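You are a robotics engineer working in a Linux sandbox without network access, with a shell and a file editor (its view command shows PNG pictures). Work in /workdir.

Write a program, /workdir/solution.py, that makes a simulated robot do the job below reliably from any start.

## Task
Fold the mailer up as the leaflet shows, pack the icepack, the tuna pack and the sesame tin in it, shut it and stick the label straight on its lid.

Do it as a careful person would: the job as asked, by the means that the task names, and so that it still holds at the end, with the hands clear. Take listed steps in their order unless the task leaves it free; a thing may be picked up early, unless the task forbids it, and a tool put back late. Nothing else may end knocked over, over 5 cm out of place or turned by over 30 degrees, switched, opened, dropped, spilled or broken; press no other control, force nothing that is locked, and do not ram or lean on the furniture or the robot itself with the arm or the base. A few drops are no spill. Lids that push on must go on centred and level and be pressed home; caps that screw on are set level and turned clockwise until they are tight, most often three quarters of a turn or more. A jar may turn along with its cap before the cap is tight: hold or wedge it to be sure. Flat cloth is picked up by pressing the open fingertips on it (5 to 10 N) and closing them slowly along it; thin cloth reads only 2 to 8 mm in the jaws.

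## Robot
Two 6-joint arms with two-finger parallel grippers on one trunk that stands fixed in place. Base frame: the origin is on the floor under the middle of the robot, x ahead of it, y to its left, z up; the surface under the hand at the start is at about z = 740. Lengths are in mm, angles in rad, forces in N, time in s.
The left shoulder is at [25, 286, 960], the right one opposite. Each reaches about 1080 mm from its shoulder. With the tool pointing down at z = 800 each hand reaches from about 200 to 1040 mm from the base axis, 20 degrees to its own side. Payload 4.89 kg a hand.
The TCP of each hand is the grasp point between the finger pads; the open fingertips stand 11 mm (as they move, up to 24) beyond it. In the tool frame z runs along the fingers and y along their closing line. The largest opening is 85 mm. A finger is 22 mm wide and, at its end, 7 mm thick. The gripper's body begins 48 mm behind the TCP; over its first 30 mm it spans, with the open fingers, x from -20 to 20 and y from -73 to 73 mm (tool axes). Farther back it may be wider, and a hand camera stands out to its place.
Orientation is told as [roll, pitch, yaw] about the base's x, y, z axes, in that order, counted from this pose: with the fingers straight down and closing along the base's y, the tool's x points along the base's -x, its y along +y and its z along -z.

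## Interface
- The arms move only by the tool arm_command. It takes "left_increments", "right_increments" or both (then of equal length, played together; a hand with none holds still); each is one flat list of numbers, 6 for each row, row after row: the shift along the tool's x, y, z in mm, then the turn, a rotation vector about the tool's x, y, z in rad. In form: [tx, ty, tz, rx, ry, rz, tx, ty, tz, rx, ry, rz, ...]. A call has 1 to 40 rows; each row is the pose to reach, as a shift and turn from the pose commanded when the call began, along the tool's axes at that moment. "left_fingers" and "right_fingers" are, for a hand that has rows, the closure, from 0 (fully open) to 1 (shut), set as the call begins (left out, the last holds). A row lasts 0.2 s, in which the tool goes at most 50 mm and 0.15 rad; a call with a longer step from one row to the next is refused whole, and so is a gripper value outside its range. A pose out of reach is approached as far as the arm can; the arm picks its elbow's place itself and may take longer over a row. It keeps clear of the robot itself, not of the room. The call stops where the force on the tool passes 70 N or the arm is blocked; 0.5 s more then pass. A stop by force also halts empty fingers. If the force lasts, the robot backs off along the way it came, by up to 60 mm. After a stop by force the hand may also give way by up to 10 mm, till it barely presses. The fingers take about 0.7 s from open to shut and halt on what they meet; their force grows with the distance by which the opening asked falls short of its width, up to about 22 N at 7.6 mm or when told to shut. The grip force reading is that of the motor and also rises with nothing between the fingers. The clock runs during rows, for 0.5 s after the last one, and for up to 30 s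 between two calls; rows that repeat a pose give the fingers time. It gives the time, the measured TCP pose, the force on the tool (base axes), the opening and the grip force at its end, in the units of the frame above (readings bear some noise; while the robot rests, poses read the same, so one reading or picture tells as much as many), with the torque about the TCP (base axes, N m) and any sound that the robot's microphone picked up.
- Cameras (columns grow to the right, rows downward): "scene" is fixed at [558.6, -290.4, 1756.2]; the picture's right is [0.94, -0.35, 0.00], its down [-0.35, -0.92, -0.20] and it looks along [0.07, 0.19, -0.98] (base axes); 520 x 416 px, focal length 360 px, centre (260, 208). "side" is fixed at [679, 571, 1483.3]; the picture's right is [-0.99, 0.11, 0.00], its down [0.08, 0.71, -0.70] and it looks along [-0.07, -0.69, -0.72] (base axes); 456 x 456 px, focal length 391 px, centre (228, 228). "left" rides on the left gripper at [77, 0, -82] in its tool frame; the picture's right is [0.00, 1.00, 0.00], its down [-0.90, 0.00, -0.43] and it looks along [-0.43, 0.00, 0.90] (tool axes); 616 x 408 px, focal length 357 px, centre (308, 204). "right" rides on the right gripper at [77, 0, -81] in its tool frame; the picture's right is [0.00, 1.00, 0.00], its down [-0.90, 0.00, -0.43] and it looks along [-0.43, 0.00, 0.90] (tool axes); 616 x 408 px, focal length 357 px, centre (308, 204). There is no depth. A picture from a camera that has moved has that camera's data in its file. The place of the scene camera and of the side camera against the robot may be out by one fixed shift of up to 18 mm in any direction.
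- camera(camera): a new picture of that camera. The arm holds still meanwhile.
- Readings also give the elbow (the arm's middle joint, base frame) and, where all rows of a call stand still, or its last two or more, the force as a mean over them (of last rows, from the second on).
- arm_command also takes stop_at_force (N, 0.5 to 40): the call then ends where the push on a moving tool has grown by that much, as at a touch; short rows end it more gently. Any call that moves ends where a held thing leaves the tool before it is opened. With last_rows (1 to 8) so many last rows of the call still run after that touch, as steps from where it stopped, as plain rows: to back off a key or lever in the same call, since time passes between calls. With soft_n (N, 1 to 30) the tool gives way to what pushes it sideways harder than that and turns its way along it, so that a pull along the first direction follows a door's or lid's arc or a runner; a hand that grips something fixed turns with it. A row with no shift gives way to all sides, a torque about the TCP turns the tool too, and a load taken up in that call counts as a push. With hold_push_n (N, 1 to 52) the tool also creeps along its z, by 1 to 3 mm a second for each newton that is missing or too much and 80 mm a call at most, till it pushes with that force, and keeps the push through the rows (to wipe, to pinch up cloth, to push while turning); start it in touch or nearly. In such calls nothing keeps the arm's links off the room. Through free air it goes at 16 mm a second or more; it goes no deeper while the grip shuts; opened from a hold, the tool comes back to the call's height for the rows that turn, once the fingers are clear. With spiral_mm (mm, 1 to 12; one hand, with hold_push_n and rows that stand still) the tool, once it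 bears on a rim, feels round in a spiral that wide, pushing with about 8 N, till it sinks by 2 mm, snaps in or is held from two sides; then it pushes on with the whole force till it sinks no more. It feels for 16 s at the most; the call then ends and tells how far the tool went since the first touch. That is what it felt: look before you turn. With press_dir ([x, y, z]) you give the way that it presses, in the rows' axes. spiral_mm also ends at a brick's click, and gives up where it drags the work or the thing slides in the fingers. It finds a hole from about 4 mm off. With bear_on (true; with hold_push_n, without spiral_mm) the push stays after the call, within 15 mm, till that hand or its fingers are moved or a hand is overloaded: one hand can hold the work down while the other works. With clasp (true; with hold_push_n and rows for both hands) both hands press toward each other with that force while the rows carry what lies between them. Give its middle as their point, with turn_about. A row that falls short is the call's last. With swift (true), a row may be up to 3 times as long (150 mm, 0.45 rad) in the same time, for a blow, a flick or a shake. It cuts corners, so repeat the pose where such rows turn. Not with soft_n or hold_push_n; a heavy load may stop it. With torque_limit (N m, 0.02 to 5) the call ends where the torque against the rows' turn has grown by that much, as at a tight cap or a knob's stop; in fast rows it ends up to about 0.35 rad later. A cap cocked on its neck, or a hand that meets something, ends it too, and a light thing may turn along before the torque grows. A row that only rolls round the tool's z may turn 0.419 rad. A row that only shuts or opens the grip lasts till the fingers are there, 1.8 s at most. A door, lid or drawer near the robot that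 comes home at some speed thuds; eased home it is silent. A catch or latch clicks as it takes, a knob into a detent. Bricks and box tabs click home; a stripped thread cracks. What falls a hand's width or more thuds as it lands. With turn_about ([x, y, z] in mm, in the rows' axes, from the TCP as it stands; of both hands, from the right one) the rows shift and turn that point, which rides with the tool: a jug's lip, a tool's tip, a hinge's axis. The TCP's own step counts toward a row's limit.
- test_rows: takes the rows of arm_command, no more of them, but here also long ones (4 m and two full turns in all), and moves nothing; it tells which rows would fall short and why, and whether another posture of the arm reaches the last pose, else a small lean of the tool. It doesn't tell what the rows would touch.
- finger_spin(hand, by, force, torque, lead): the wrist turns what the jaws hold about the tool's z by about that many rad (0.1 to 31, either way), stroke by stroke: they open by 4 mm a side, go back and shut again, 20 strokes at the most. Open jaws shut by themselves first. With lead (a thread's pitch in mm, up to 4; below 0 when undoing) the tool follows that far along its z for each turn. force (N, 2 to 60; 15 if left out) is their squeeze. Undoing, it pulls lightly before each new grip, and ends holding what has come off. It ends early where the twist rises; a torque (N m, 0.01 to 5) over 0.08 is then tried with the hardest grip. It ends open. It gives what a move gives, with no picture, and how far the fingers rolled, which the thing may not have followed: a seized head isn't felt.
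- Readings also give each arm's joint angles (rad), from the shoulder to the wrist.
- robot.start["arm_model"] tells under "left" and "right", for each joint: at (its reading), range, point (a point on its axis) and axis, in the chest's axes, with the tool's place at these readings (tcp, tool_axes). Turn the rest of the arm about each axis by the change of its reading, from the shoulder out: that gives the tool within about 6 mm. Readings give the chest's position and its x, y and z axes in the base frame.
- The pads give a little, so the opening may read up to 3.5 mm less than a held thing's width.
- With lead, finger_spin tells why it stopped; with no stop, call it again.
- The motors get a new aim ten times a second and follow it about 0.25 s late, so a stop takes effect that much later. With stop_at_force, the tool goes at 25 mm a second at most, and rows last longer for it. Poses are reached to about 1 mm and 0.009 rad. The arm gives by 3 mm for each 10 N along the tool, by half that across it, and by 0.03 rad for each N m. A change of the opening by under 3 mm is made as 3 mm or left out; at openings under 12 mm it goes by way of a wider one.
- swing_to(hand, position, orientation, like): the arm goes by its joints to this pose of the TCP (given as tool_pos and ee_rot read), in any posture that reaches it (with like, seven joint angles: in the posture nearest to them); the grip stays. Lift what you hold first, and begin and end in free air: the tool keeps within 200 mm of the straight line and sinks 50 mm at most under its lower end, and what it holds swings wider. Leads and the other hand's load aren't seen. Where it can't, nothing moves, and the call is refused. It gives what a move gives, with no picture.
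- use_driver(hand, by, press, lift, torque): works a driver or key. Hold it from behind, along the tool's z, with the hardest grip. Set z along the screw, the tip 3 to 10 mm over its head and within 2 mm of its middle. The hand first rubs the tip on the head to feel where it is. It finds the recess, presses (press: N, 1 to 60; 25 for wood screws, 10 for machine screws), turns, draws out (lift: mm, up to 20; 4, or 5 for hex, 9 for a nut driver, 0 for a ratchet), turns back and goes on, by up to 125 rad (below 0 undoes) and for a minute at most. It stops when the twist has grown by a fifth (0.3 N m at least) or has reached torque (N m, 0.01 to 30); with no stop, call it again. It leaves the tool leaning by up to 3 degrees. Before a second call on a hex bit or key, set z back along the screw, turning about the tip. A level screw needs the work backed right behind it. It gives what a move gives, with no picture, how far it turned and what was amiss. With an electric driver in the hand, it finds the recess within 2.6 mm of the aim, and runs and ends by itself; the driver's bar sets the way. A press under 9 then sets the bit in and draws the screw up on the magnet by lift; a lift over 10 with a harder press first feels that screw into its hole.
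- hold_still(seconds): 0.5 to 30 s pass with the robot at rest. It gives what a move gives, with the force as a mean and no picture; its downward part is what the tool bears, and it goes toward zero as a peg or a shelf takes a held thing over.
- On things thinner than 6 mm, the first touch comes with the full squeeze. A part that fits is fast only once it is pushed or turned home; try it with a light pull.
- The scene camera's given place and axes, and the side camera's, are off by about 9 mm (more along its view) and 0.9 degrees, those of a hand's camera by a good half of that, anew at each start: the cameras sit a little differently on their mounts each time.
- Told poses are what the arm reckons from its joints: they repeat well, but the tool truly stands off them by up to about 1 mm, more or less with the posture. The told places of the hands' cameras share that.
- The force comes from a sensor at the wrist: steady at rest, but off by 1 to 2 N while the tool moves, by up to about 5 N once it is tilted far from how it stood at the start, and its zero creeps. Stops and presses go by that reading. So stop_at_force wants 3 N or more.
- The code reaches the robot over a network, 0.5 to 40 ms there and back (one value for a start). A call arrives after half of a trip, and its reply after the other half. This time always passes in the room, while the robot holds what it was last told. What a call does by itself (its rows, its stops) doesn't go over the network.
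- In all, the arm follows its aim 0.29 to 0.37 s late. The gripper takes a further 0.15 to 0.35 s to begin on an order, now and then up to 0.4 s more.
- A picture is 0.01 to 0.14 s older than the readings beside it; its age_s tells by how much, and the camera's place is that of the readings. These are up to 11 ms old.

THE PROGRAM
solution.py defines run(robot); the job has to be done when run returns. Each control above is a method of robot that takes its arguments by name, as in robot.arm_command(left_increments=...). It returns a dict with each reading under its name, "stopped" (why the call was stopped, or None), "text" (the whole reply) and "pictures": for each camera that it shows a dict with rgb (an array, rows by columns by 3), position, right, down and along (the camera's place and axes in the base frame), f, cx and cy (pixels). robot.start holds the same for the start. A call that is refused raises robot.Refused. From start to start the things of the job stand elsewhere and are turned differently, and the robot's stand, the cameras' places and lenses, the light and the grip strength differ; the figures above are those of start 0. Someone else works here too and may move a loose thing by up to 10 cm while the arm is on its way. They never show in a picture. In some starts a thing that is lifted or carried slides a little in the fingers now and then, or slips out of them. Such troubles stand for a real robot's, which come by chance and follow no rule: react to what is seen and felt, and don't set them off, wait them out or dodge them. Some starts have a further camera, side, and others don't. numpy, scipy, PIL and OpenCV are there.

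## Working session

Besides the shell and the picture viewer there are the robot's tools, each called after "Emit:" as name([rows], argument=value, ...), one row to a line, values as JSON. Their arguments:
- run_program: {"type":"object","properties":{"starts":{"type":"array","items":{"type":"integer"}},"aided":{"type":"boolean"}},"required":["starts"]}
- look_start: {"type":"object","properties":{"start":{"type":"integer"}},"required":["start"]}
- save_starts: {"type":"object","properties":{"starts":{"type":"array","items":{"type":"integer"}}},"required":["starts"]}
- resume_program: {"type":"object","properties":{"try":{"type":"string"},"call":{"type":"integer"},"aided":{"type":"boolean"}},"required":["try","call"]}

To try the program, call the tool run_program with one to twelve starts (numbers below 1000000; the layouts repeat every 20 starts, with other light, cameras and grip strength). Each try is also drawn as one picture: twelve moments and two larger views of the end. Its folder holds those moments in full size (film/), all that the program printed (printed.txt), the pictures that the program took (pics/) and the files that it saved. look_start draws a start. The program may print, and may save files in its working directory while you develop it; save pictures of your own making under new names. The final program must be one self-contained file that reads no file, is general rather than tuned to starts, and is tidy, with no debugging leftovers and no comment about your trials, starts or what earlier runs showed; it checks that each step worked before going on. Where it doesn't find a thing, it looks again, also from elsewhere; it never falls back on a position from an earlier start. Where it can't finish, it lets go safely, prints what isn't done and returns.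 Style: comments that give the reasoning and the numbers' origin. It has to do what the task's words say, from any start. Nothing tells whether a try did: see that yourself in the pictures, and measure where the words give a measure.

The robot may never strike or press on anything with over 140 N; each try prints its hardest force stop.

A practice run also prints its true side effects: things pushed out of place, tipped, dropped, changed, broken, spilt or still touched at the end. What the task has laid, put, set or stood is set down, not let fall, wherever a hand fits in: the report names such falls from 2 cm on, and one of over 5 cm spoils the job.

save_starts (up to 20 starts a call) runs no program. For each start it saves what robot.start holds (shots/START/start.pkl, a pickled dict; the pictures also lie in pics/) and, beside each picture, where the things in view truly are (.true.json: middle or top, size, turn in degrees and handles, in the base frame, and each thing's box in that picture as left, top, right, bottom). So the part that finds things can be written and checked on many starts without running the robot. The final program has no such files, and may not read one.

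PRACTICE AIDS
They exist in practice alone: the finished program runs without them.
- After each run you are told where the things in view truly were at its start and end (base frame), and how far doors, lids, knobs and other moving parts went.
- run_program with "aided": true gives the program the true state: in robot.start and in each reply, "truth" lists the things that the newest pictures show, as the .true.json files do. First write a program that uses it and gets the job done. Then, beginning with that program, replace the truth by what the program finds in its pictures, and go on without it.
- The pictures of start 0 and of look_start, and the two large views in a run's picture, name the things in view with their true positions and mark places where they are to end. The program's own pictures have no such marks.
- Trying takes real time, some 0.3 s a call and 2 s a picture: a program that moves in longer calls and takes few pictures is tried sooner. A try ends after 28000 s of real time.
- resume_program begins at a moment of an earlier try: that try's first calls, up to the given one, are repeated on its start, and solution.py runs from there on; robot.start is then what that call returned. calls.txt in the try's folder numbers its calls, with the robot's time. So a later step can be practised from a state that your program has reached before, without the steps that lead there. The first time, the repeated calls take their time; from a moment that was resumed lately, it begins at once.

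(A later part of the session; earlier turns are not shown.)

```bash
cd /workdir; cat src/30_vision.py
```

```text
# ---------------------------------------------------------------- pictures

def sample(image, pixels):
    """The image at these (column, row) positions, interpolated; 0 outside of it."""
    flat = np.reshape(pixels, (-1, pixels.shape[-2], 2)).astype(np.float32)
    values = cv2.remap(np.asarray(image, np.float32), flat, None, cv2.INTER_LINEAR)
    return values.reshape(pixels.shape[:-1])


def square(size):
    return np.ones((size, size), np.uint8)


def contours(mask):
    return cv2.findContours(np.uint8(mask), cv2.RETR_EXTERNAL, cv2.CHAIN_APPROX_SIMPLE)[0]


class View:
    """A hand camera's picture with its colour classes, which ignore how bright it is.

    mount is the camera's error on its mount: a shift and a turn in its own axes.
    """

    def __init__(self, camera, picture, mount):
        self.camera, self.mount = camera, mount
        self.told_position = np.array(picture["position"], float)
        told = np.array([picture["right"], picture["down"], picture["along"]], float).T
        self.told_axes = Rotation.from_matrix(told).as_matrix()
        self.focal, self.middle = picture["f"], vec(picture["cx"], picture["cy"]) - 0.5
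        self.rgb = np.asarray(picture["rgb"], np.float32)
        self.smooth = cv2.GaussianBlur(self.rgb, (0, 0), 0.7) + 1
        self.hue, self.saturation, _ = cv2.split(cv2.cvtColor(self.smooth / 256, cv2.COLOR_RGB2HSV))
        red, _, blue = cv2.split(self.smooth)
        self.card = self.has_hue(220, 16, 0.3)
        self.warm = red > 1.2 * blue + 4
        # Wood and the card's brown cut edges cancel out of this, so that it measures the blue cover.
        wood = np.median(blue[self.warm] / red[self.warm]) if self.warm.any() else 0.5
        self.blue = self.rgb[..., 2] - wood * self.rgb[..., 0]

    def has_hue(self, hue, spread, saturation):
        return (abs(wrap(self.hue - hue)) < spread) & (self.saturation > saturation)

    def pose(self, mount=None):
        mount = self.mount if mount is None else mount
        return self.told_position + self.told_axes @ mount[:3], self.told_axes @ turn(mount[3:], 1)

    def project(self, points, mount=None):
        position, axes = self.pose(mount)
        ahead = (points - position) @ axes
        return self.focal * ahead[..., :2] / np.maximum(ahead[..., 2:], 10) + self.middle

    def from_above(self, image, xs, ys, height):
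        """The image as a map of the level plane at that height, indexed by x, then y."""
        grid = np.stack(np.meshgrid(xs, ys, [TABLE + height], indexing="ij"), -1)[:, :, 0]
        return sample(image, self.project(grid))

    def silhouette(self, frames):
        """The pixels that the mailer covers."""
        mask = np.zeros(self.card.shape, np.uint8)
        for name, (axes, shift) in frames.items():
            for z in (0, CARD):
                corners = np.array([(x, y, z) for x, y in PANELS[name].outline]) @ axes.T + shift
                cv2.fillPoly(mask, [np.round(self.project(corners) * 16).astype(np.int32)], 1, shift=4)
        return mask


def find_edges(inside, outside, cover, pixels, normals, reach):
    """Along each normal, the nearest step from an inside to an outside pixel (nan where none).

    The step is placed to a fraction of a pixel by summing the cover over 3 px to either side.
    """
    offsets = np.arange(-reach - 3, reach + 3.1, 0.5)
    lines = pixels[:, None] + offsets[:, None] * normals[:, None]
    is_step = (sample(inside, lines)[:, :-12] > 0.9) & (sample(outside, lines)[:, 12:] > 0.9)
    windows = np.lib.stride_tricks.sliding_window_view(sample(cover, lines), 13, axis=1)
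    high, low = windows[..., :2].mean(-1), windows[..., -2:].mean(-1)
    beyond = (windows.mean(-1) - (high + low) / 2) / np.maximum(high - low, 1) * 6.5
    found = np.where(is_step & (abs(beyond) < 0.6), offsets[6:-6] + beyond, np.inf)
    nearest = found[np.arange(len(found)), abs(found).argmin(1)]
    return np.where(np.isfinite(nearest), nearest, np.nan)


def solve_step(residuals, values, prior, spread, scale):
    """One Gauss-Newton step that discounts residuals well over scale, held to a prior."""
    errors = residuals(values)
    slopes = np.array([(residuals(values + d) - errors) / 0.01 for d in 0.01 * np.eye(len(values))]).T
    # Neighbouring points share their errors, so each counts as if it were good to only 1.5 px.
    weighted = slopes.T / (1 + (errors / scale) ** 2) ** 2 / 1.5 ** 2
    normal = weighted @ slopes + np.diag(spread ** -2.0)
    return values - np.linalg.solve(normal, weighted @ errors + (values - prior) / spread ** 2)


def scan(votes, around, reach, swing):
    """The place, within that reach and swing, whose points gather the most votes.

    votes lists (view, image of votes, points in the thing's frame).
    """
    shifts = np.array([(x, y, 0) for x in steps(-reach, reach, 12) for y in steps(-reach, reach, 12)])
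    votes = [(view, cv2.GaussianBlur(np.float32(image), (0, 0), 3), points) for view, image, points in votes]
    best = -np.inf, around
    for yaw in around.yaw + steps(-swing, swing, 6):
        turned = around._replace(yaw=yaw)
        scores = sum(sample(image, view.project(turned.to_base(points) + shifts[:, None])).mean(1)
                     for view, image, points in votes)
        dx, dy, _ = shifts[scores.argmax()]
        best = max(best, (scores.max(), Place(around.x + dx, around.y + dy, wrap(yaw))))
    return best[1]


# ---------------------------------------------------------------- finding the mailer

def outline_edges(view, frames, reach):
    """Points on the mailer's silhouette, with the card-to-table edges seen near them."""
    names, points, pixels, normals = [], [], [], []
    for name, (axes, shift) in frames.items():
        rim, outward = RIMS[name]
        rim = rim + UP * CARD * (axes[:, 2] @ (view.pose()[0] - shift) > 0)
        at, ahead, out = (view.project((rim + d) @ axes.T + shift) for d in (0, np.cross(UP, outward), outward))
        normal = (ahead - at)[:, ::-1] * (1, -1)
        normal *= np.sign(np.sum(normal * (out - at), axis=1, keepdims=True))
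        names += [name] * len(rim)
        points.append(rim)
        pixels.append(at)
        normals.append(normal / (np.linalg.norm(normal, axis=1, keepdims=True) + 1e-9))
    names, points, pixels, normals = np.array(names), *map(np.vstack, (points, pixels, normals))
    offsets = find_edges(view.card, view.warm, view.blue, pixels, normals, reach)
    # The cut edge beside a face is at most the card's thickness wide.
    distance = np.linalg.norm(view.pose()[0] - frames["floor"][1])
    beyond = pixels + normals * (2 + CARD * view.focal / distance)
    keep = np.isfinite(offsets) & (sample(view.silhouette(frames), beyond) < 0.1)
    return names[keep], points[keep], (pixels + normals * offsets[:, None])[keep], normals[keep]


def fit_mailer(views, guess, loose=None, mounts=None):
    """Fit the mailer's outline to the pictures.

    loose maps the creases that may differ from the guess to their spread. With mounts, the
    cameras' errors are fitted too, and updated in place. Returns the mailer and how many
    outline points bear it out.
    """
    loose, mounts = loose or {}, mounts or {}
    prior = np.r_[guess.place, 0, 0, 0, [guess.folds.get(name, 0) for name in loose], np.zeros(6 * len(mounts))]
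    tilt = (1.0, 0.3, 0.7) if guess.folds else (0.01, 0.01, 0.01)
    spread = np.r_[20, 20, 8, tilt, list(loose.values()), [5, 5, 5, 0.6, 0.6, 0.6] * len(mounts)]
    values = np.concatenate([prior[:6 + len(loose)], *mounts.values()])

    def unpack(v):
        mailer = Mailer(Place(*v[:3]), guess.folds, tuple(v[3:6])).folded(dict(zip(loose, v[6:])))
        return mailer, dict(zip(mounts, v[6 + len(loose):].reshape(-1, 6)))

    def residuals(v):
        mailer, trial_mounts = unpack(v)
        frames, errors = mailer.frames(), []
        for view, (names, points, seen, normals) in zip(views, pairs):
            placed = points.copy()
            for name in set(names):
                placed[names == name] = points[names == name] @ frames[name][0].T + frames[name][1]
            errors.append(np.sum((view.project(placed, trial_mounts.get(view.camera)) - seen) * normals, axis=1))
        return np.concatenate(errors)

    for reach in (24, 18, 12, 8, 5, 3, 3):
        frames = unpack(values)[0].frames()
        pairs = [outline_edges(view, frames, reach) for view in views]
        for _ in range(2):
            values = solve_step(residuals, values, prior, spread, reach / 2)
        for camera, mount in unpack(values)[1].items():
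            mounts[camera][:] = mount
    return unpack(values)[0], int(np.sum(abs(residuals(values)) < 1.2))


def search_mailer(views, guess, reach, swing):
    """The guess, moved to where it lies on the most blue and the least wood."""
    frames = panel_frames(guess.folds)
    points = np.vstack([FACES[name] @ axes.T + shift for name, (axes, shift) in frames.items()])
    votes = [(view, view.card - 2.0 * view.warm, points) for view in views]
    return guess._replace(place=scan(votes, guess.place, reach, swing))


def mismatch(views, mailer):
    """Blue outside of the mailer's silhouette plus wood inside of it, in pixels."""
    frames, count = mailer.frames(), 0
    for view in views:
        mask = view.silhouette(frames)
        count += np.count_nonzero(view.card > cv2.dilate(mask, square(3)))
        count += np.count_nonzero(view.warm & cv2.erode(mask, square(3)))
    return count


def search_folds(views, guess, creases):
    """The guess, with each of these creases in turn at the angle that suits the pictures best."""
    for name in creases:
        expected = guess.folds.get(name, 0)
        # A pixel for each degree keeps a panel that hides in the silhouette at its expected angle.
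        angle = min(expected + np.arange(-140, 100, 5),
                    key=lambda a: abs(a - expected) + mismatch(views, guess.folded({name: a})))
        guess = guess.folded({name: angle})
    return guess


# ---------------------------------------------------------------- finding the other things

# Sizes as measured from above, and the hues of the goods' tops.
Good = namedtuple("Good", "name length width hue")
GOODS = [
    Good("icepack", 105, 52, (188, 15, 0.35)),
    Good("tuna pack", 100, 48, (357, 11, 0.4)),
    Good("sesame tin", 50, 50, (48, 12, 0.63)),
]
GOOD_HEIGHT, TRAY_FLOOR = 16, 4
LABEL_OUTLINE = [(-23, -45), (23, -45), (23, 45), (-23, 45)]
FEEDER_HEIGHT = 75


def find_good(views, good, top):
    """The place of a good whose top is at that height, with yaw along its length, or None."""
    found = []
    for view in views:
        x, y, z = view.pose()[0]
        xs, ys = x + np.arange(-500, 600), y + np.arange(-600, 600)
        mask = np.uint8(view.from_above(view.has_hue(*good.hue), xs, ys, top) > 0.5)
        # Closing the gaps that print and stickers leave makes the top one patch.
        for contour in contours(cv2.morphologyEx(mask, cv2.MORPH_CLOSE, square(7))):
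            (j, i), (a, b), angle = cv2.minAreaRect(contour)
            place = Place(xs[0] + i, ys[0] + j, wrap(90 * (a > b) - angle, 180))
            misfit = max(abs(max(a, b) - good.length), abs(min(a, b) - good.width))
            if misfit < 13 and cv2.contourArea(contour) > 0.4 * a * b:
                # The steeper the view, the less the sides add to the patch.
                found.append((misfit + 10 * np.hypot(place.x - x, place.y - y) / (z - TABLE), place))
    return min(found)[1] if found else None


def search_label(views, around, reach):
    """Where a pale patch of the label's size has the feeder's dark top behind it."""
    label = face_points(LABEL_OUTLINE, 14) * (1, 1, 0) + UP * FEEDER_HEIGHT
    feeder = np.array([(x, y, FEEDER_HEIGHT) for x in (32, 57, 82, 107) for y in (-48, -16, 16, 48)])
    votes = []
    for view in views:
        # In the blue channel wood is about half as bright as the label and twice as bright as the feeder.
        shade = np.log2(view.smooth[..., 2] / np.median(view.smooth[..., 2][view.warm]))
        grey = view.saturation < 0.3
        # The shut fingers, dark too, come in 10 degrees below the picture's middle and widen from there.
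        rows, columns = np.indices(grey.shape)
        clear = abs(columns - view.middle[0]) > 45 + 0.9 * (rows - view.middle[1] - 0.18 * view.focal)
        votes.append((view, clear * np.where(grey, np.clip(2 * shade + 1, -1, 1), -1), label))
        votes.append((view, clear * np.where(grey, np.clip(-2 * shade, -1, 1), -1), feeder))
    return scan(votes, around, reach, 60)


def fit_label(views, middle, axes, spread):
    """Fit the label's outline, from this guess with these spreads of shift and turn in its axes.

    Returns its middle, its axes and the share of its outline that bears them out.
    """
    rim, outward = rim_points(LABEL_OUTLINE, 4)

    def placed(v, points):
        return middle + (points @ turn(v[3:], 1).T + v[:3]) @ axes.T

    def paper_edges(view, reach):
        pixels = view.project(placed(values, rim))
        normals = view.project(placed(values, rim + outward)) - pixels
        normals /= np.linalg.norm(normals, axis=1, keepdims=True)
        # The weakest channel is high on white alone. The print is filled in, as the margin encloses it.
        white = view.rgb.min(axis=2)
        paper = np.percentile(sample(white, view.project(placed(values, rim * 0.7))), 85)
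        patch = np.uint8((white > 0.68 * paper) & (view.saturation < 0.27))
        cv2.drawContours(patch, contours(patch), -1, 1, -1)
        cover = np.where(cv2.erode(patch, square(3)), paper, np.minimum(white, paper))
        offsets = find_edges(patch, 1 - patch, cover, pixels, normals, reach)
        keep = np.isfinite(offsets)
        return rim[keep], (pixels + normals * offsets[:, None])[keep], normals[keep]

    def residuals(v):
        return np.concatenate([np.sum((view.project(placed(v, points)) - seen) * normals, axis=1)
                               for view, (points, seen, normals) in zip(views, pairs)])

    values = np.zeros(6)
    for reach in (24, 16, 10, 5, 3, 3):
        pairs = [paper_edges(view, reach) for view in views]
        for _ in range(2):
            values = solve_step(residuals, values, np.zeros(6), np.array(spread, float), reach / 2)
    support = np.sum(abs(residuals(values)) < 1.5) / len(rim) / len(views)
    return placed(values, np.zeros(3)), axes @ turn(values[3:], 1), support
```

```bash
cd /workdir; cat src/40_arms.py src/50_room.py
```

```text
# ---------------------------------------------------------------- tool poses

Pose = namedtuple("Pose", "position axes")
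FULL_GAP = 85.0
SHUT_TIP = vec(0, 0, 24)
CAMERA_ON_TOOL, CAMERA_TILT = vec(77, 0, -82), 25.5


def pointing(along, camera):
    """Tool axes with the fingers along that direction and the camera's side toward the other."""
    z = unit(along)
    x = unit(camera - z * (z @ camera))
    return np.column_stack([x, np.cross(z, x), z])


def lean(x, y, camera=-EX):
    """Tool axes with the fingers down and the wrist leaning by these angles toward +x and +y."""
    return pointing(-vec(sin(x) / cos(x), sin(y) / cos(y), 1), camera)


def between_tips(gap):
    """The tool's point midway between the fingertips, which swing back on 57 mm links as they open."""
    return vec(0, 0, 24.2 - 0.93 * (57.1 - np.sqrt(57.1 ** 2 - (gap / 2 - 5) ** 2)))


def pad_end(axes, gap, side):
    """The tool's point at the end of the pad of the finger on that side."""
    return between_tips(gap) + EY * np.sign(axes[:, 1] @ side) * gap / 2


def foremost(axes, direction, gap=0, side=None):
    """The tool's point that meets a plane first: on the shut tips, or on the finger on that side."""
    # A fingertip's corners: across its width, out from the pad's face and back from its end.
    corners = np.array([(sign * x, y, -z) for sign in (1, -1) for x, y, z in (
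        (9, 0, 0), (11, 0, 2), (9, 6.5, 0), (11, 6.5, 2), (7.5, 13, 6.5))])
    if side is None:
        corners = corners[corners[:, 1] > 0]
        corners = np.vstack([corners, corners * (1, -1, 1)]) + SHUT_TIP
    else:
        corners = corners * (1, np.sign(axes[:, 1] @ side), 1) + pad_end(axes, gap, side)
    ahead = axes.T @ direction
    depths = corners @ ahead
    # Corners within a millimetre or so of each other share the contact.
    middle = np.average(corners, axis=0, weights=np.exp((depths - depths.max()) / 0.7))
    return middle + ahead * (depths.max() - middle @ ahead)


def tip_at(point, axes, on_tool=SHUT_TIP):
    """The pose with these axes that brings that point of the tool to the point."""
    return Pose(np.asarray(point, float) - axes @ on_tool, axes)


def touching(point, axes, direction=-UP):
    """The pose in which the shut fingertips, going in that direction, just touch at the point."""
    return tip_at(point, axes, foremost(axes, direction))


def camera_at(position, target, fingers=EX):
    """The pose in which the camera looks from there at the target, the fingers to that side of it."""
    axes = pointing(np.subtract(target, position), -fingers) @ turn(EY, CAMERA_TILT)
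    return tip_at(position, axes, CAMERA_ON_TOOL)


def shifted(pose, by):
    return Pose(pose.position + by, pose.axes)


def swung(pose, centre, axis, angle):
    swing = turn(axis, angle)
    return Pose(centre + swing @ (pose.position - centre), swing @ pose.axes)


class Frame(namedtuple("Frame", "place mirror")):
    """A thing's frame, with y reversed if mirror is -1. The gripper is its own mirror image."""

    @property
    def axes(self):
        return self.place.axes * (1, self.mirror, 1)

    def to_base(self, pose):
        return Pose(self.place.origin + self.axes @ pose.position, self.axes @ pose.axes * (1, self.mirror, 1))

    def from_base(self, pose):
        return Pose((pose.position - self.place.origin) @ self.axes, self.axes.T @ pose.axes * (1, self.mirror, 1))


# ---------------------------------------------------------------- moving the arms

class Arms:
    """Both hands, moved through poses given in the frame that the work is done in."""

    def __init__(self, robot):
        self.robot, self.readings = robot, robot.start
        self.frame = Frame(Place(0, 0, 0), 1)
        self.hands = {side: Hand(self, side) for side in ("left", "right")}
        self.clicked = False

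    def move(self, paths, gaps=None, step=40, dwell=0, **options):
        """Take hands through their poses together, step mm a row; True if a touch ended it."""
        hands, count = list(paths), max(map(len, paths.values()))
        stations = [[self.frame.to_base(path[min(i, len(path) - 1)]) for path in paths.values()] for i in range(count)]
        rows = self.fill_in(hands, stations + stations[-1:] * dwell, step)
        for hand, gap in (gaps or {}).items():
            if gap is not None:
                options[f"{hand.side}_fingers"] = float(np.clip(1 - gap / FULL_GAP, 0, 1))
        while rows:
            stopped = self.send(hands, rows[:40], options)
            if stopped and "held thing left" in stopped:
                # Said also when a pinched flap springs out of opening fingers. Steps that carry
                # something check their grip themselves.
                rows = self.fill_in(hands, rows[int(re.search(r"row (\d+)", stopped).group(1)) - 1:], step)
            elif stopped and "stop_at_force" not in options:
                raise Setback(stopped)
            elif stopped:
                return True
            else:
                rows = rows[40:]
        for hand in hands:
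            hand.settle("hold_push_n" in options)
        return False

    @staticmethod
    def fill_in(hands, stations, step):
        """Rows through the stations, at most step mm and 0.13 rad apart (the robot allows 0.15)."""
        rows = []
        for starts, ends in zip([[hand.commanded for hand in hands]] + stations, stations):
            legs = [(a, b.position - a.position, Rotation.from_matrix(a.axes.T @ b.axes).as_rotvec())
                    for a, b in zip(starts, ends)]
            size = max(max(np.linalg.norm(shift) / step, np.linalg.norm(spin) / 0.13, 1) for _, shift, spin in legs)
            rows += [[Pose(a.position + shift * part, a.axes @ Rotation.from_rotvec(spin * part).as_matrix())
                      for a, shift, spin in legs] for part in steps(0, size, 1)[1:] / size]
        return rows

    def send(self, hands, rows, options):
        increments = {}
        for hand, poses in zip(hands, zip(*rows)):
            origin, axes = hand.commanded
            increments[f"{hand.side}_increments"] = [float(value) for pose in poses for value in (
                *(pose.position - origin) @ axes, *Rotation.from_matrix(axes.T @ pose.axes).as_rotvec())]
        self.readings = self.robot.arm_command(**increments, **options)
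        self.clicked |= "click" in str(self.readings.get("heard"))
        for hand, pose in zip(hands, rows[-1]):
            hand.commanded = pose
        if self.readings["stopped"]:
            for hand in self.hands.values():
                hand.commanded = hand.measured
        return self.readings["stopped"]


class Hand:
    """One hand. Rows count from the commanded pose, which the robot doesn't tell; it is tracked here."""

    def __init__(self, arms, side):
        self.arms, self.side = arms, side
        self.commanded, self.loaded = self.measured, False
        self.mount = np.zeros(6)

    def reading(self, name):
        return self.arms.readings[f"{self.side}_{name}"]

    @property
    def measured(self):
        axes = Rotation.from_euler("xyz", self.reading("ee_rot")).as_matrix() * (-1, 1, -1)
        return Pose(np.array(self.reading("tool_pos"), float), axes)

    @property
    def pose(self):
        return self.arms.frame.from_base(self.measured)

    @property
    def aim(self):
        return self.arms.frame.from_base(self.commanded)

    @property
    def gap(self):
        return self.reading("finger_gap")

    @property
    def force(self):
        force = self.arms.readings.get(f"{self.side}_mean force", self.reading("contact_force"))
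        return np.array(force, float) @ self.arms.frame.axes

    def point(self, on_tool=SHUT_TIP):
        return self.pose.position + self.pose.axes @ on_tool

    def settle(self, pushing):
        """Bring the tracked command up to date, and make sure that the pose was reached."""
        load = np.linalg.norm(self.force)
        if pushing or self.loaded:
            # A held push moves the command unseen. It equals the reading again once the hand is free.
            self.commanded, self.loaded = self.measured, pushing or load > 6
        elif np.linalg.norm(self.measured.position - self.commanded.position) > 8 + 0.45 * load:
            raise Setback(f"the {self.side} hand fell short of its pose")

    def move(self, *path, gap=None, **options):
        return self.arms.move({self: list(path)}, {self: gap}, **options)

    def shift(self, by, **options):
        return self.move(shifted(self.aim, np.asarray(by, float)), **options)

    def grip(self, gap, dwell=4):
        self.move(self.aim, gap=gap, dwell=dwell)

    def push(self, force, direction, *path, **options):
        """Push that way with that force, along the path or on the spot."""
        press = self.commanded.axes.T @ self.arms.frame.axes @ unit(direction)
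        self.move(*(path or [self.aim]), hold_push_n=force, press_dir=press.tolist(), **options)

    def view(self):
        return View(self.side, self.arms.robot.camera(camera=self.side)["pictures"][self.side], self.mount)


# ---------------------------------------------------------------- choosing where to work

def zone(*boxes):
    """Points that fill boxes given as (x from, x to, y from, y to)."""
    return np.array([(x, y, 0) for x0, x1, y0, y1 in boxes for x in steps(x0, x1, 25) for y in steps(y0, y1, 25)])


# What the card and the hands sweep in the mailer's frame, with the worker on the -y side:
# first below the top of the tray's goods, then below the top of the feeder.
Sweep = namedtuple("Sweep", "low high")
BLANK = zone((-122, 195, -136, 136), (-53, 53, -238, 238), (195, 286, -90, 90))
BACK_WALL_SWEEP = Sweep(np.vstack([BLANK, zone((130, 260, -140, -50), (-30, 10, 150, 260))]),
                        zone((130, 320, -250, -50), (-110, 50, 150, 290)))
EARS_SWEEP = Sweep(zone((-130, 130, -270, -85), (-53, 53, -238, 260)), zone((-220, 180, -320, 0), (-110, 50, 150, 290)))
SIDE_WALL_SWEEP = Sweep(zone((-35, 20, -370, -238), (-53, 53, -238, 90)), zone((-110, 50, -400, -90)))
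LID_SWEEP = Sweep(zone((-53, 53, -90, 90)), zone((-53, 190, -140, 140), (30, 80, -330, -90)))


def mirrored(sweep, mirror):
    return Sweep(*(points * (1, mirror, 1) for points in sweep))


class Room:
    """A map of the table's free top: whatever looked like wood in any picture, and the blank."""

    CELL = 5
    XS, YS = np.arange(200, 1300, CELL), np.arange(-900, 900, CELL)

    def __init__(self, views, mailer, goods, label):
        free = np.zeros((len(self.XS), len(self.YS)), np.uint8)
        for view in views:
            # The floor is redder than the table's wood, and everything else is greyer or bluer.
            tint = np.log(view.smooth[..., 1:] / view.smooth[..., :1])
            usual = np.median(tint[view.warm & (tint[..., 0] > -0.45)], axis=0)
            wood = (abs(tint - usual) < (0.14, 0.3)).all(axis=2)
            free |= view.from_above(wood, self.XS, self.YS, 0) > 0.5
        beside = abs(self.YS - mailer.place.y) < 450
        self.edge = self.XS[np.argmax(free[:, beside].mean(axis=1) > 0.4)]
        # The blank may be 10 mm off as yet, as the cameras' mounts are still unknown.
        covered = np.zeros_like(free)
        for panel in PANELS.values():
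            corners = mailer.place.to_base([(x, y, 0) for x, y in panel.outline])
            cv2.fillPoly(covered, [np.int32(self.cells(corners).round())], 1)
        free |= cv2.dilate(covered, square(5))
        free[self.XS < self.edge + 15] = 1
        free = cv2.morphologyEx(free, cv2.MORPH_CLOSE, square(4))
        self.mark(free, label, 52, 0)
        # No part of the tray is farther than 100 mm from a good.
        free_above = free.copy()
        for place in goods:
            self.mark(free_above, place, 110, 1)
        self.margins = [self.CELL * (cv2.distanceTransform(area, cv2.DIST_L2, 5)
                                     - cv2.distanceTransform(1 - area, cv2.DIST_L2, 5)) for area in (free, free_above)]

    def cells(self, points):
        return (points[..., 1::-1] - (self.YS[0], self.XS[0])) / self.CELL

    def mark(self, area, place, radius, value):
        cv2.circle(area, np.int32(self.cells(place.origin).round()).tolist(), radius // self.CELL, value, -1)

    def clearance(self, sweep, places):
        """How far the sweep keeps from everything else, with the mailer at each of these places."""
        x, y, yaw = np.array(places).T[..., None]
        least = np.inf
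        for (along, across, _), margin in zip((points.T for points in sweep), self.margins):
            placed = np.stack([x + along * cos(yaw) - across * sin(yaw), y + along * sin(yaw) + across * cos(yaw)], -1)
            least = np.minimum(least, sample(margin, self.cells(placed)).min(axis=1))
        return least

    def best_place(self, sweeps, now):
        """The place for this work, and its merit in mm of clearance."""
        # The floor has to lie on the table, and the wrists have to clear the robot's trunk. Beyond
        # that, near and square to the robot suits both arms best.
        nearest = max(self.edge + 75, NEAREST_WORK)
        places = [now] + [Place(x, y, yaw) for x in nearest + np.arange(0, 61, 10)
                          for y in np.arange(-220, 221, 10) for yaw in np.arange(-15, 16, 5)]
        x, y, yaw = np.array(places).T
        merit = np.min([self.clearance(sweep, places) for sweep in sweeps], axis=0).clip(max=30)
        merit -= 0.1 * abs(x - nearest) + 0.04 * abs(y) + 0.5 * abs(yaw)
        merit[0] += 6 if now.x > nearest - 8 else -np.inf
        return places[merit.argmax()], merit.max()

    def way(self, start, end, sweep):
        """Places from start to end, bowed sideways or turning early or late if that clears more."""
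        parts = steps(0, 1, 10 / max(start.distance(end), 10))[1:]
        change = vec(end.x - start.x, end.y - start.y, wrap(end.yaw - start.yaw))
        ways = [[Place(*(start + change * (t, t, t ** late) + EY * bow * sin(180 * t))) for t in parts]
                for bow in (0, 25, -25) for late in (1, 2, 0.6)]
        return max(ways, key=lambda places: self.clearance(sweep, places).clip(max=10).sum())


NEAREST_WORK = 500
```

```bash
cd /workdir; cat src/60_job.py
```

```text
# ---------------------------------------------------------------- the job

class Crease(namedtuple("Crease", "hinge flat")):
    """A point on a level crease, and the direction in which its panel lies when flat."""

    def along(self, angle):
        return self.flat * cos(angle) + UP * sin(angle)

    def inward(self, angle):
        return UP * cos(angle) - self.flat * sin(angle)

    def point(self, angle, radius, outside=0.0, y=0.0):
        """On the panel at that angle, or that far outside of its middle plane."""
        return self.hinge + self.along(angle) * radius - self.inward(angle) * outside + EY * y


BACK = Crease(vec(51.5, 0, 1.5), EX)
FRONT = Crease(vec(-51.5, 0, 1.5), -EX)
LID_HINGE = vec(51.5, 0, 71)
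LID_TOP = 72.5
LABEL_Y = -20
OTHER = {"left": "right", "right": "left"}


def with_lid(angle, pose):
    """A pose given about the hinge of the upright lid, turned with the lid to that angle."""
    return shifted(swung(pose, np.zeros(3), -EY, angle), LID_HINGE)


def require(condition, complaint):
    if not condition:
        raise Setback(complaint)


class Job:
    """The steps, each of which begins and ends with both hands up where their cameras see the mailer.

    A crease yields from about 16 degrees on and then springs back by a third of the rest, so
    every panel is bent well past the angle at which it is to stay.
    """

    def __init__(self, robot):
        self.arms = Arms(robot)
        self.mailer = self.room = self.label = None
        self.goods = {}
        self.worker, self.holder = self.arms.hands["right"], self.arms.hands["left"]

    # ------------------------------------------------------------ looking

    def take_sides(self, side):
        """Make that side's hand the worker, and work in the mailer's frame."""
        self.worker, self.holder = self.arms.hands[side], self.arms.hands[OTHER[side]]
        self.arms.frame = Frame(self.mailer.place, 1 if side == "right" else -1)

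    def lookout(self, hand):
        """Beside the mailer and above the upright lid, with all of it in the picture."""
        return camera_at((-130, -210 if hand is self.worker else 210, 370), (40, 0, 50))

    def stand_by(self, *hands):
        hands = hands or (self.worker, self.holder)
        self.arms.move({hand: [self.lookout(hand)] for hand in hands}, {hand: 0 for hand in hands}, dwell=1)

    def look_over_table(self, x):
        """Four pictures from high up that cover the table within the arms' reach."""
        self.arms.frame = Frame(Place(0, 0, 0), 1)
        hands, views = self.arms.hands.values(), []
        for ys in ((420, -100), (180, -340)):
            self.arms.move({hand: [camera_at((x, y, 540), (x + 120, y, 0))] for hand, y in zip(hands, ys)},
                           {hand: 0 for hand in hands}, dwell=1)
            views += [hand.view() for hand in hands]
        return views

    def survey(self):
        """Find the blank, the goods, the label and the free room between them."""
        views = []
        for x in (480, 580):
            views += self.look_over_table(x)
            rough = search_mailer(views, Mailer(Place(630, 0, 0), {}), 300, 180)
            self.mailer, support = fit_mailer(views, search_mailer(views, rough, 24, 12))
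            self.goods = {good: find_good(views, good, TRAY_FLOOR + GOOD_HEIGHT) for good in GOODS}
            self.label = search_label(views, Place(700, 0, 0), 620)
            if support > 80 and all(self.goods.values()):
                break
        require(support > 80, "the blank was not found")
        self.room = Room(views, self.mailer, filter(None, self.goods.values()), self.label)

    def locate(self, views, expected):
        """The mailer that suits the pictures best, and whether it truly suits them."""
        guess = self.mailer.folded(expected)
        # Creases at rest shift by a few degrees as their neighbours are folded.
        loose = {name: 8 if name in expected else 3 for name in guess.folds}
        card = sum(np.count_nonzero(view.card) for view in views)
        best = np.inf, guess
        for search in (lambda: guess, lambda: search_folds(views, best[1], expected),
                       lambda: search_mailer(views, guess, 140, 36),
                       lambda: search_folds(views, search_mailer(views, self.mailer, 140, 36), loose)):
            mailer, support = fit_mailer(views, search(), loose)
            misfit = mismatch(views, mailer) / max(card, 1)
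            if support > 40 and misfit < best[0]:
                best = misfit, mailer
            if best[0] < 0.01:
                break
        return best[1], best[0] < 0.05

    def look(self, expected=None, hands=None):
        """Update the mailer from the lookouts; expected holds the creases that were just worked on."""
        hands = hands or (self.worker, self.holder)
        for attempt in range(3):
            self.stand_by(*hands)
            views = [hand.view() for hand in hands] if attempt < 2 else self.look_over_table(480)
            mailer, seen = self.locate(views, expected or {})
            moved = mailer.place.distance(self.mailer.place)
            self.mailer = mailer
            self.take_sides(self.worker.side)
            if seen and moved < 40 and attempt < 2:
                return
        self.stand_by(*hands)
        self.mailer, seen = self.locate([hand.view() for hand in hands], expected or {})
        self.take_sides(self.worker.side)
        require(seen, "the mailer doesn't look as it should")

    def check_unmoved(self):
        """Just before the holder lands: is the mailer still where it was seen?"""
        mailer, support = fit_mailer([self.worker.view()], self.mailer)
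        require(support > 25 and mailer.place.distance(self.mailer.place) < 5, "the mailer has been moved")

    def calibrate(self):
        """Find how each camera sits on its mount, from the flat blank seen in three directions."""
        views = []
        for side in self.arms.hands:
            self.take_sides(side)
            self.stand_by()
            views.append(self.worker.view())
            aside = shifted(self.lookout(self.holder), vec(0, 130, 0))
            for fingers in (vec(0.3, 1, 0), vec(0.3, -1, 0)):
                self.arms.move({self.worker: [camera_at((0, -30, 330), (30, 0, 0), fingers)], self.holder: [aside]},
                               dwell=1)
                views.append(self.worker.view())
        mounts = {side: hand.mount for side, hand in self.arms.hands.items()}
        self.mailer, support = fit_mailer(views, self.mailer, mounts=mounts)
        self.take_sides(self.worker.side)
        self.stand_by()
        require(support > 500, "the pictures of the blank don't agree")

    # ------------------------------------------------------------ holding and moving the mailer

    def hold_down(self, x, y, force=45):
        """The holder presses on the flat card there, leaning out of the worker's way."""
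        poses = [touching((x, y, CARD + height), lean(0, 50)) for height in (45, 15, 7, 1)]
        self.holder.move(poses[0], gap=0)
        if self.worker.aim.position[2] > 250:
            self.check_unmoved()
        self.holder.move(*poses[1:], step=30)
        self.holder.push(force, -UP, dwell=8, bear_on=True)

    def lift_holder(self):
        # The arm is sprung by 0.3 mm for each newton, which has to be given back first.
        self.holder.shift(UP * 30, step=6)

    def pinch_front_wall(self, sweep=None):
        """The holder takes the front wall near its own end, and brings the mailer to where there is room."""
        holder, axes = self.holder, lean(0, 30, EY)
        pinch = tip_at((-51.5, 45, 48), axes, between_tips(3))
        holder.move(shifted(pinch, vec(-3, 25, 60)), gap=58)
        self.check_unmoved()
        holder.move(shifted(pinch, vec(-3, 10, 20)), pinch, step=15, dwell=1)
        holder.grip(0, dwell=5)
        require(1.5 < holder.gap < 5, "the front wall isn't in the fingers")
        if sweep:
            start = self.mailer.place
            end, _ = self.room.best_place([mirrored(sweep, self.arms.frame.mirror)], start)
            if end != start:
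                way = self.room.way(start, end, LID_SWEEP)
                self.arms.move({hand: self.riding(hand.aim, way) for hand in (holder, self.worker)}, step=15, dwell=1)
                self.mailer = self.mailer._replace(place=end)
                self.take_sides(self.worker.side)

    def release_front_wall(self):
        self.holder.grip(30, dwell=2)
        self.holder.shift((0, 35, 60))

    def riding(self, pose, places):
        """The path of a pose that is fixed to the mailer while this goes through those places."""
        frame = self.arms.frame
        return [frame.from_base(Frame(place, frame.mirror).to_base(pose)) for place in places]

    def slide_blank(self, end):
        """Two fingertips press on the floor; rubber holds on card better than card does on wood."""
        start = self.mailer.place
        self.take_sides("left" if start.y + end.y > 0 else "right")
        self.stand_by()
        axes = lean(0, 0, -EX if abs(wrap(start.yaw)) < 100 else EX)
        poses = [tip_at((0, 0, CARD + height), axes, between_tips(70)) for height in (150, 30, 8, 1)]
        self.worker.move(*poses, gap=70)
        self.worker.push(8, -UP, dwell=5)
        way = self.room.way(start, end, Sweep(BLANK, BLANK))
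        self.worker.push(8, -UP, *self.riding(self.worker.aim, way), step=12, dwell=1)
        self.worker.shift(UP * 60, step=20)
        self.mailer = self.mailer._replace(place=end)
        self.take_sides(self.worker.side)

    def bring_blank_to_work(self):
        """Move the blank to where its walls and ears can be folded; returns the side to begin from."""
        ears = [EARS_SWEEP, mirrored(EARS_SWEEP, -1)]
        plans = {side: self.room.best_place([mirrored(BACK_WALL_SWEEP, mirror)] + ears, self.mailer.place)
                 for side, mirror in (("right", 1), ("left", -1))}
        side = max(plans, key=lambda name: plans[name][1])
        self.take_sides(side)
        for _ in range(5):
            self.look()
            if self.mailer.place.distance(plans[side][0]) < 16:
                return side
            self.slide_blank(plans[side][0])
        raise Setback("the blank didn't slide")

    # ------------------------------------------------------------ folding

    def lift_by_edge(self, crease, y, radius, inward, camera, angle, push):
        """Lift a flat panel by the friction of one pad on its cut edge, so far that it stays ajar.

        The tool leans outward, so that the other finger clears the card. A slip leaves the edge
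        a little off the table, where the pad gets a better hold if it leans more.
        """
        worker, gap = self.worker, 46
        start = crease.point(0, radius, CARD / 2, y) - inward * 7
        for slant in (5, 12, 5, 12, 5):
            axes = pointing(inward * sin(slant) - UP * cos(slant), camera)
            pad = pad_end(axes, gap, -inward)
            worker.move(*(tip_at(start + UP * z, axes, pad) for z in (110, 40, 6)), gap=gap, step=30, dwell=1)
            worker.move(tip_at(start - UP * 2, axes, pad), step=1.5, stop_at_force=3)
            worker.shift(inward * 7.5 + UP * 0.3, step=2)
            for _ in range(2):
                worker.push(push, inward, dwell=5)
            held = True
            angles = np.linspace(0, angle, 4)
            for low, high in zip(angles, angles[1:]):
                origin = worker.point(pad) - crease.along(low) * radius
                path = [tip_at(origin + crease.along(a) * radius, axes, pad) for a in np.linspace(low, high, 5)[1:]]
                towards = turn(np.cross(crease.flat, UP), (low + high) / 2) @ inward
                worker.push(push, towards, *path, step=10)
                # With nothing to push against, the hand creeps on toward the crease.
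                held = (worker.pose.position - path[-1].position) @ towards < 5
                if not held:
                    break
            worker.shift(crease.along(high) * 16, step=8, dwell=1)
            if held:
                return pad
        raise Setback("the edge slipped off the finger")

    def fold_back_wall(self):
        """Back wall, lid and tuck flap rise as one; the crease nearest to the floor takes the bend."""
        worker = self.worker
        self.hold_down(-10, 156)
        if self.mailer.folds.get("back", 0) < 9:
            # The wing's slanting rear edge is the nearest one behind the wall. With more than about
            # 6 N on it the lid's crease would buckle.
            self.lift_by_edge(BACK, -102, 155.5, unit((-0.945, 0.326, 0)), vec(0.326, 0.945, 0), 51, 5.5)
            worker.shift((30, -40, 10), gap=0)
        else:
            worker.move(tip_at((150, -200, 200), lean(0, -20, vec(-1, 1, 0))))

        def axes(a):
            return lean(np.interp(a, (40, 90, 125, 150), (0, 15, 12, 0)), np.interp(a, (50, 110), (-50, -20)), EY)

        def under(a):
            return tip_at(BACK.point(a, 195, 14, np.interp(a, (40, 90), (-58, -50))), axes(a))

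        def push(a, radius=195, y=-50):
            return touching(BACK.point(a, radius, CARD / 2, y), axes(a), BACK.inward(max(a, 90)))

        def on_wall(a):
            # From 137 degrees on, the wall's ears meet the side panels and the arm gives way by 8 mm.
            return shifted(push(a, 58, 20), -UP * np.interp(a, (137, 146), (0, 8)))

        worker.move(*(tip_at(point, axes(0)) for point in ((246, -105, 100), (246, -95, 13), (246, -58, 13))), step=25)
        worker.move(*map(under, range(12, 86, 6)), *map(push, range(90, 121, 6)), step=25, dwell=1)
        slide = [push(120, 150, -30), push(120, 80, 10), on_wall(120)]
        worker.move(*slide, step=20, dwell=1)
        worker.move(*map(on_wall, steps(124, 160, 3)), step=6, dwell=4)
        worker.move(*map(on_wall, range(154, 120, -6)), *reversed(slide), *map(push, range(120, 79, -8)),
                    push(80, y=-130), step=20)
        worker.move(tip_at((40, -190, 240), lean(0, -20, vec(-1, 1, 0))))
        self.lift_holder()

    def fold_front_wall(self):
        """Raise the wall while the floor is held right behind it, then bend it over from outside."""
        worker = self.worker
        if self.mailer.folds.get("front", 0) < 40:
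            self.hold_down(0, 66)
            pad = self.lift_by_edge(FRONT, 30, 70.5, EX, -EY, 39, 12)

            def lift(a, radius=56, y=0):
                axes = lean(np.interp(a, (50, 85), (-30, -5)), 0, -EY)
                return tip_at(FRONT.point(a, radius, CARD / 2, y), axes, pad)

            # The outer finger goes under the wall, which rises between the two.
            below = [tip_at((x, 30, z), lift(0).axes, pad) for x, z in ((-135, 30), (-133, 5), (-112, 5))]
            rise = [lift(a, np.interp(a, (10, 40), (60, 56)), np.interp(a, (30, 80), (30, 0))) for a in steps(10, 108, 7)]
            worker.move(*below, *rise, *map(lift, steps(101, 52, 7)), lift(52, 100), step=12, dwell=1)
            self.lift_holder()
        self.hold_down(10, 156)

        def over(a, ahead=0.0):
            axes = lean(np.interp(a, (60, 100, 150), (-45, -30, -25)), 0, -EY)
            give = vec(ahead, 0, -np.interp(a, (137, 146), (0, 8)))
            return touching(FRONT.point(a, 57, CARD / 2, 20) + give, axes, FRONT.inward(max(a, 70)))

        worker.move(shifted(over(35), vec(-40, 0, 40)), shifted(over(35), -EX * 25), over(35), gap=0, dwell=1)
        ahead = 0.0
        for low, high in ((35, 136), (136, 141), (141, 146), (146, 150), (150, 154)):
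            worker.move(*(over(a, ahead) for a in steps(low, high, 5)[1:]), step=8, dwell=2)
            # The sprung arm would shove the blank along; give way to that push.
            ahead += 0.2 * (worker.force[0] + 2) - 0.8 * (high > 140)
        worker.move(*map(over, range(148, 70, -6)), step=10, dwell=1)
        worker.shift((-30, 0, 60))
        self.lift_holder()

    def fold_ears(self):
        """Push the two ears on the worker's side round until they nearly lie on their walls."""
        worker = self.worker
        self.hold_down(0, 156, 35)
        for sign in (1, -1):
            def push(a):
                radius, height, slant = (np.interp(a, (60, 100), ends) for ends in ((42, 34), (22, 15), (-60, -55)))
                along, outside = vec(-sign * sin(a), -cos(a), 0), vec(sign * cos(a), -sin(a), 0)
                axes = lean(sign * np.interp(a, (0, 90, 160), (25, 0, -10)), slant)
                contact = foremost(axes, -outside)
                pose = tip_at(vec(sign * 52.5, -85, 0) + along * radius + outside * CARD / 2, axes, contact)
                return shifted(pose, UP * (height - pose.position[2] - 22 * axes[2, 2]))

            behind = push(-40)
            worker.move(shifted(behind, vec(-0.4 * behind.position[0], -90, 70)), shifted(behind, vec(0, -45, 10)),
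                        behind, gap=0)
            worker.move(*map(push, steps(-30, 162, 10)), step=12, dwell=3)
            worker.move(*map(push, steps(152, 70, 10)), step=12, dwell=1)
            worker.shift((0, -50, 30))
        if all(self.mailer.folds.get(f"{self.holder.side} {ear}", 0) > 60 for ear in ("front ear", "back ear")):
            self.right_back_wall()
        self.lift_holder()

    def right_back_wall(self):
        """Folding its ears has opened the back wall by a few degrees; a push on the tuck flap restores it."""
        def push(a):
            return touching(BACK.point(a, 205, CARD / 2, -35), lean(12, -20), -EX)

        self.worker.move(shifted(push(68), vec(-90, -150, 40)), shifted(push(68), vec(0, -80, 50)),
                         *map(push, range(68, 105, 6)), dwell=1)
        self.worker.move(*map(push, range(98, 79, -6)), step=15)
        self.worker.shift((0, -130, 30))

    def fold_side_wall(self):
        """Raise the outer wall, roll the inner one over the ears, and push its tab into the slot."""
        worker, holder, x = self.worker, self.holder, -8
        outer, top = Crease(vec(x, -88.5, 1.5), -EY), Crease(vec(x, -83, 72), -EY)
        self.pinch_front_wall(SIDE_WALL_SWEEP)
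        level = holder.aim

        def rolled(a):
            # About the floor's far edge, which lifts the side panel enough for a finger to go under.
            return swung(level, vec(0, 88.5, 0), -EX, a)

        def under(a, gap=0):
            axes = lean(np.interp(a, (30, 80), (0, -8)), np.interp(a, (25, 70), (-50, -15)))
            return tip_at(outer.point(a, 122, 14 if gap else 8), axes, pad_end(axes, gap, EY))

        def inner_finger(point, gap, slant):
            axes = lean(-8, slant)
            return tip_at(point, axes, pad_end(axes, gap, EY))

        flat = lean(0, -50)
        worker.move(tip_at((x, -275, 60), flat), gap=0)
        self.arms.move({holder: [rolled(4), rolled(8)],
                        worker: [tip_at((x, -260, 30), flat), tip_at((x, -255, 10), flat)]}, step=12, dwell=1)
        worker.move(tip_at((x, -212, 10), flat), step=15)
        angles = range(10, 65, 6)
        self.arms.move({worker: [under(a) for a in angles],
                        holder: [rolled(np.interp(a, (10, 40), (8, 0))) for a in angles]}, step=15, dwell=1)
        # The fingers open while the inner one keeps the panel up. It then carries the inner wall over
        # the top, and the outer finger comes to stand outside of the outer wall.
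        worker.move(under(64), under(64, FULL_GAP), gap=FULL_GAP, step=30, dwell=2)
        worker.move(*(under(a, FULL_GAP) for a in (72, 81, 90)),
                    *(inner_finger(top.point(a, 53, np.interp(a, (100, 170), (14, 2))), FULL_GAP, -15)
                      for a in range(100, 191, 10)), step=20, dwell=1)
        for a, radius in ((205, 54), (220, 55), (235, 55), (250, 54), (262, 54)):
            point, slant = top.point(a, radius, CARD / 2) + vec(0, 1.5, -1), np.interp(a, (190, 250), (-15, 0))
            gap = (point[1] + 90.5) / cos(slant)
            worker.move(inner_finger(point, gap, slant), gap=gap, step=4, dwell=1)
        worker.move(inner_finger((x, -80, 18), 10, 0), gap=0, dwell=4)
        require(7 < worker.gap < 17, "the side wall isn't in the fingers")
        # The pads drag the inner wall down as they slip; the tab goes home at 30 to 45 N.
        worker.shift(-UP * 28, step=3.5, dwell=2)
        worker.move(worker.pose, step=5)
        worker.grip(30, dwell=3)
        worker.move(tip_at((x, -84, 95), lean(-8, 0)))
        seat = [touching((0, -84, z), lean(-5, 0)) for z in (84, 76, 73, 70, 67)]
        worker.move(seat[0], gap=0, dwell=3)
        worker.move(*seat[1:], step=3, dwell=2)
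        worker.shift(UP * 30, step=10)
        self.release_front_wall()

    def bend_lid_back(self):
        """The upright lid would be in the gripper's way; bent to 75 degrees it stays at about 35."""
        def push(a, away=CARD / 2):
            axes, face = lean(np.interp(a, (-75, 0), (-10, -35)), -15, -EY), turn(-EY, a)
            return touching(LID_HINGE + face @ (-away, -20, 88), axes, face @ EX)

        self.pinch_front_wall(LID_SWEEP)
        self.worker.move(shifted(push(0, 25), vec(-20, -60, 0)), push(0, 25), gap=0)
        self.worker.move(*map(push, steps(0, -75, 7.5)), step=15, dwell=1)
        self.worker.move(*map(push, steps(-67.5, -15, 7.5)), step=15, dwell=1)
        self.worker.shift((-30, -60, 20))
        self.release_front_wall()
```

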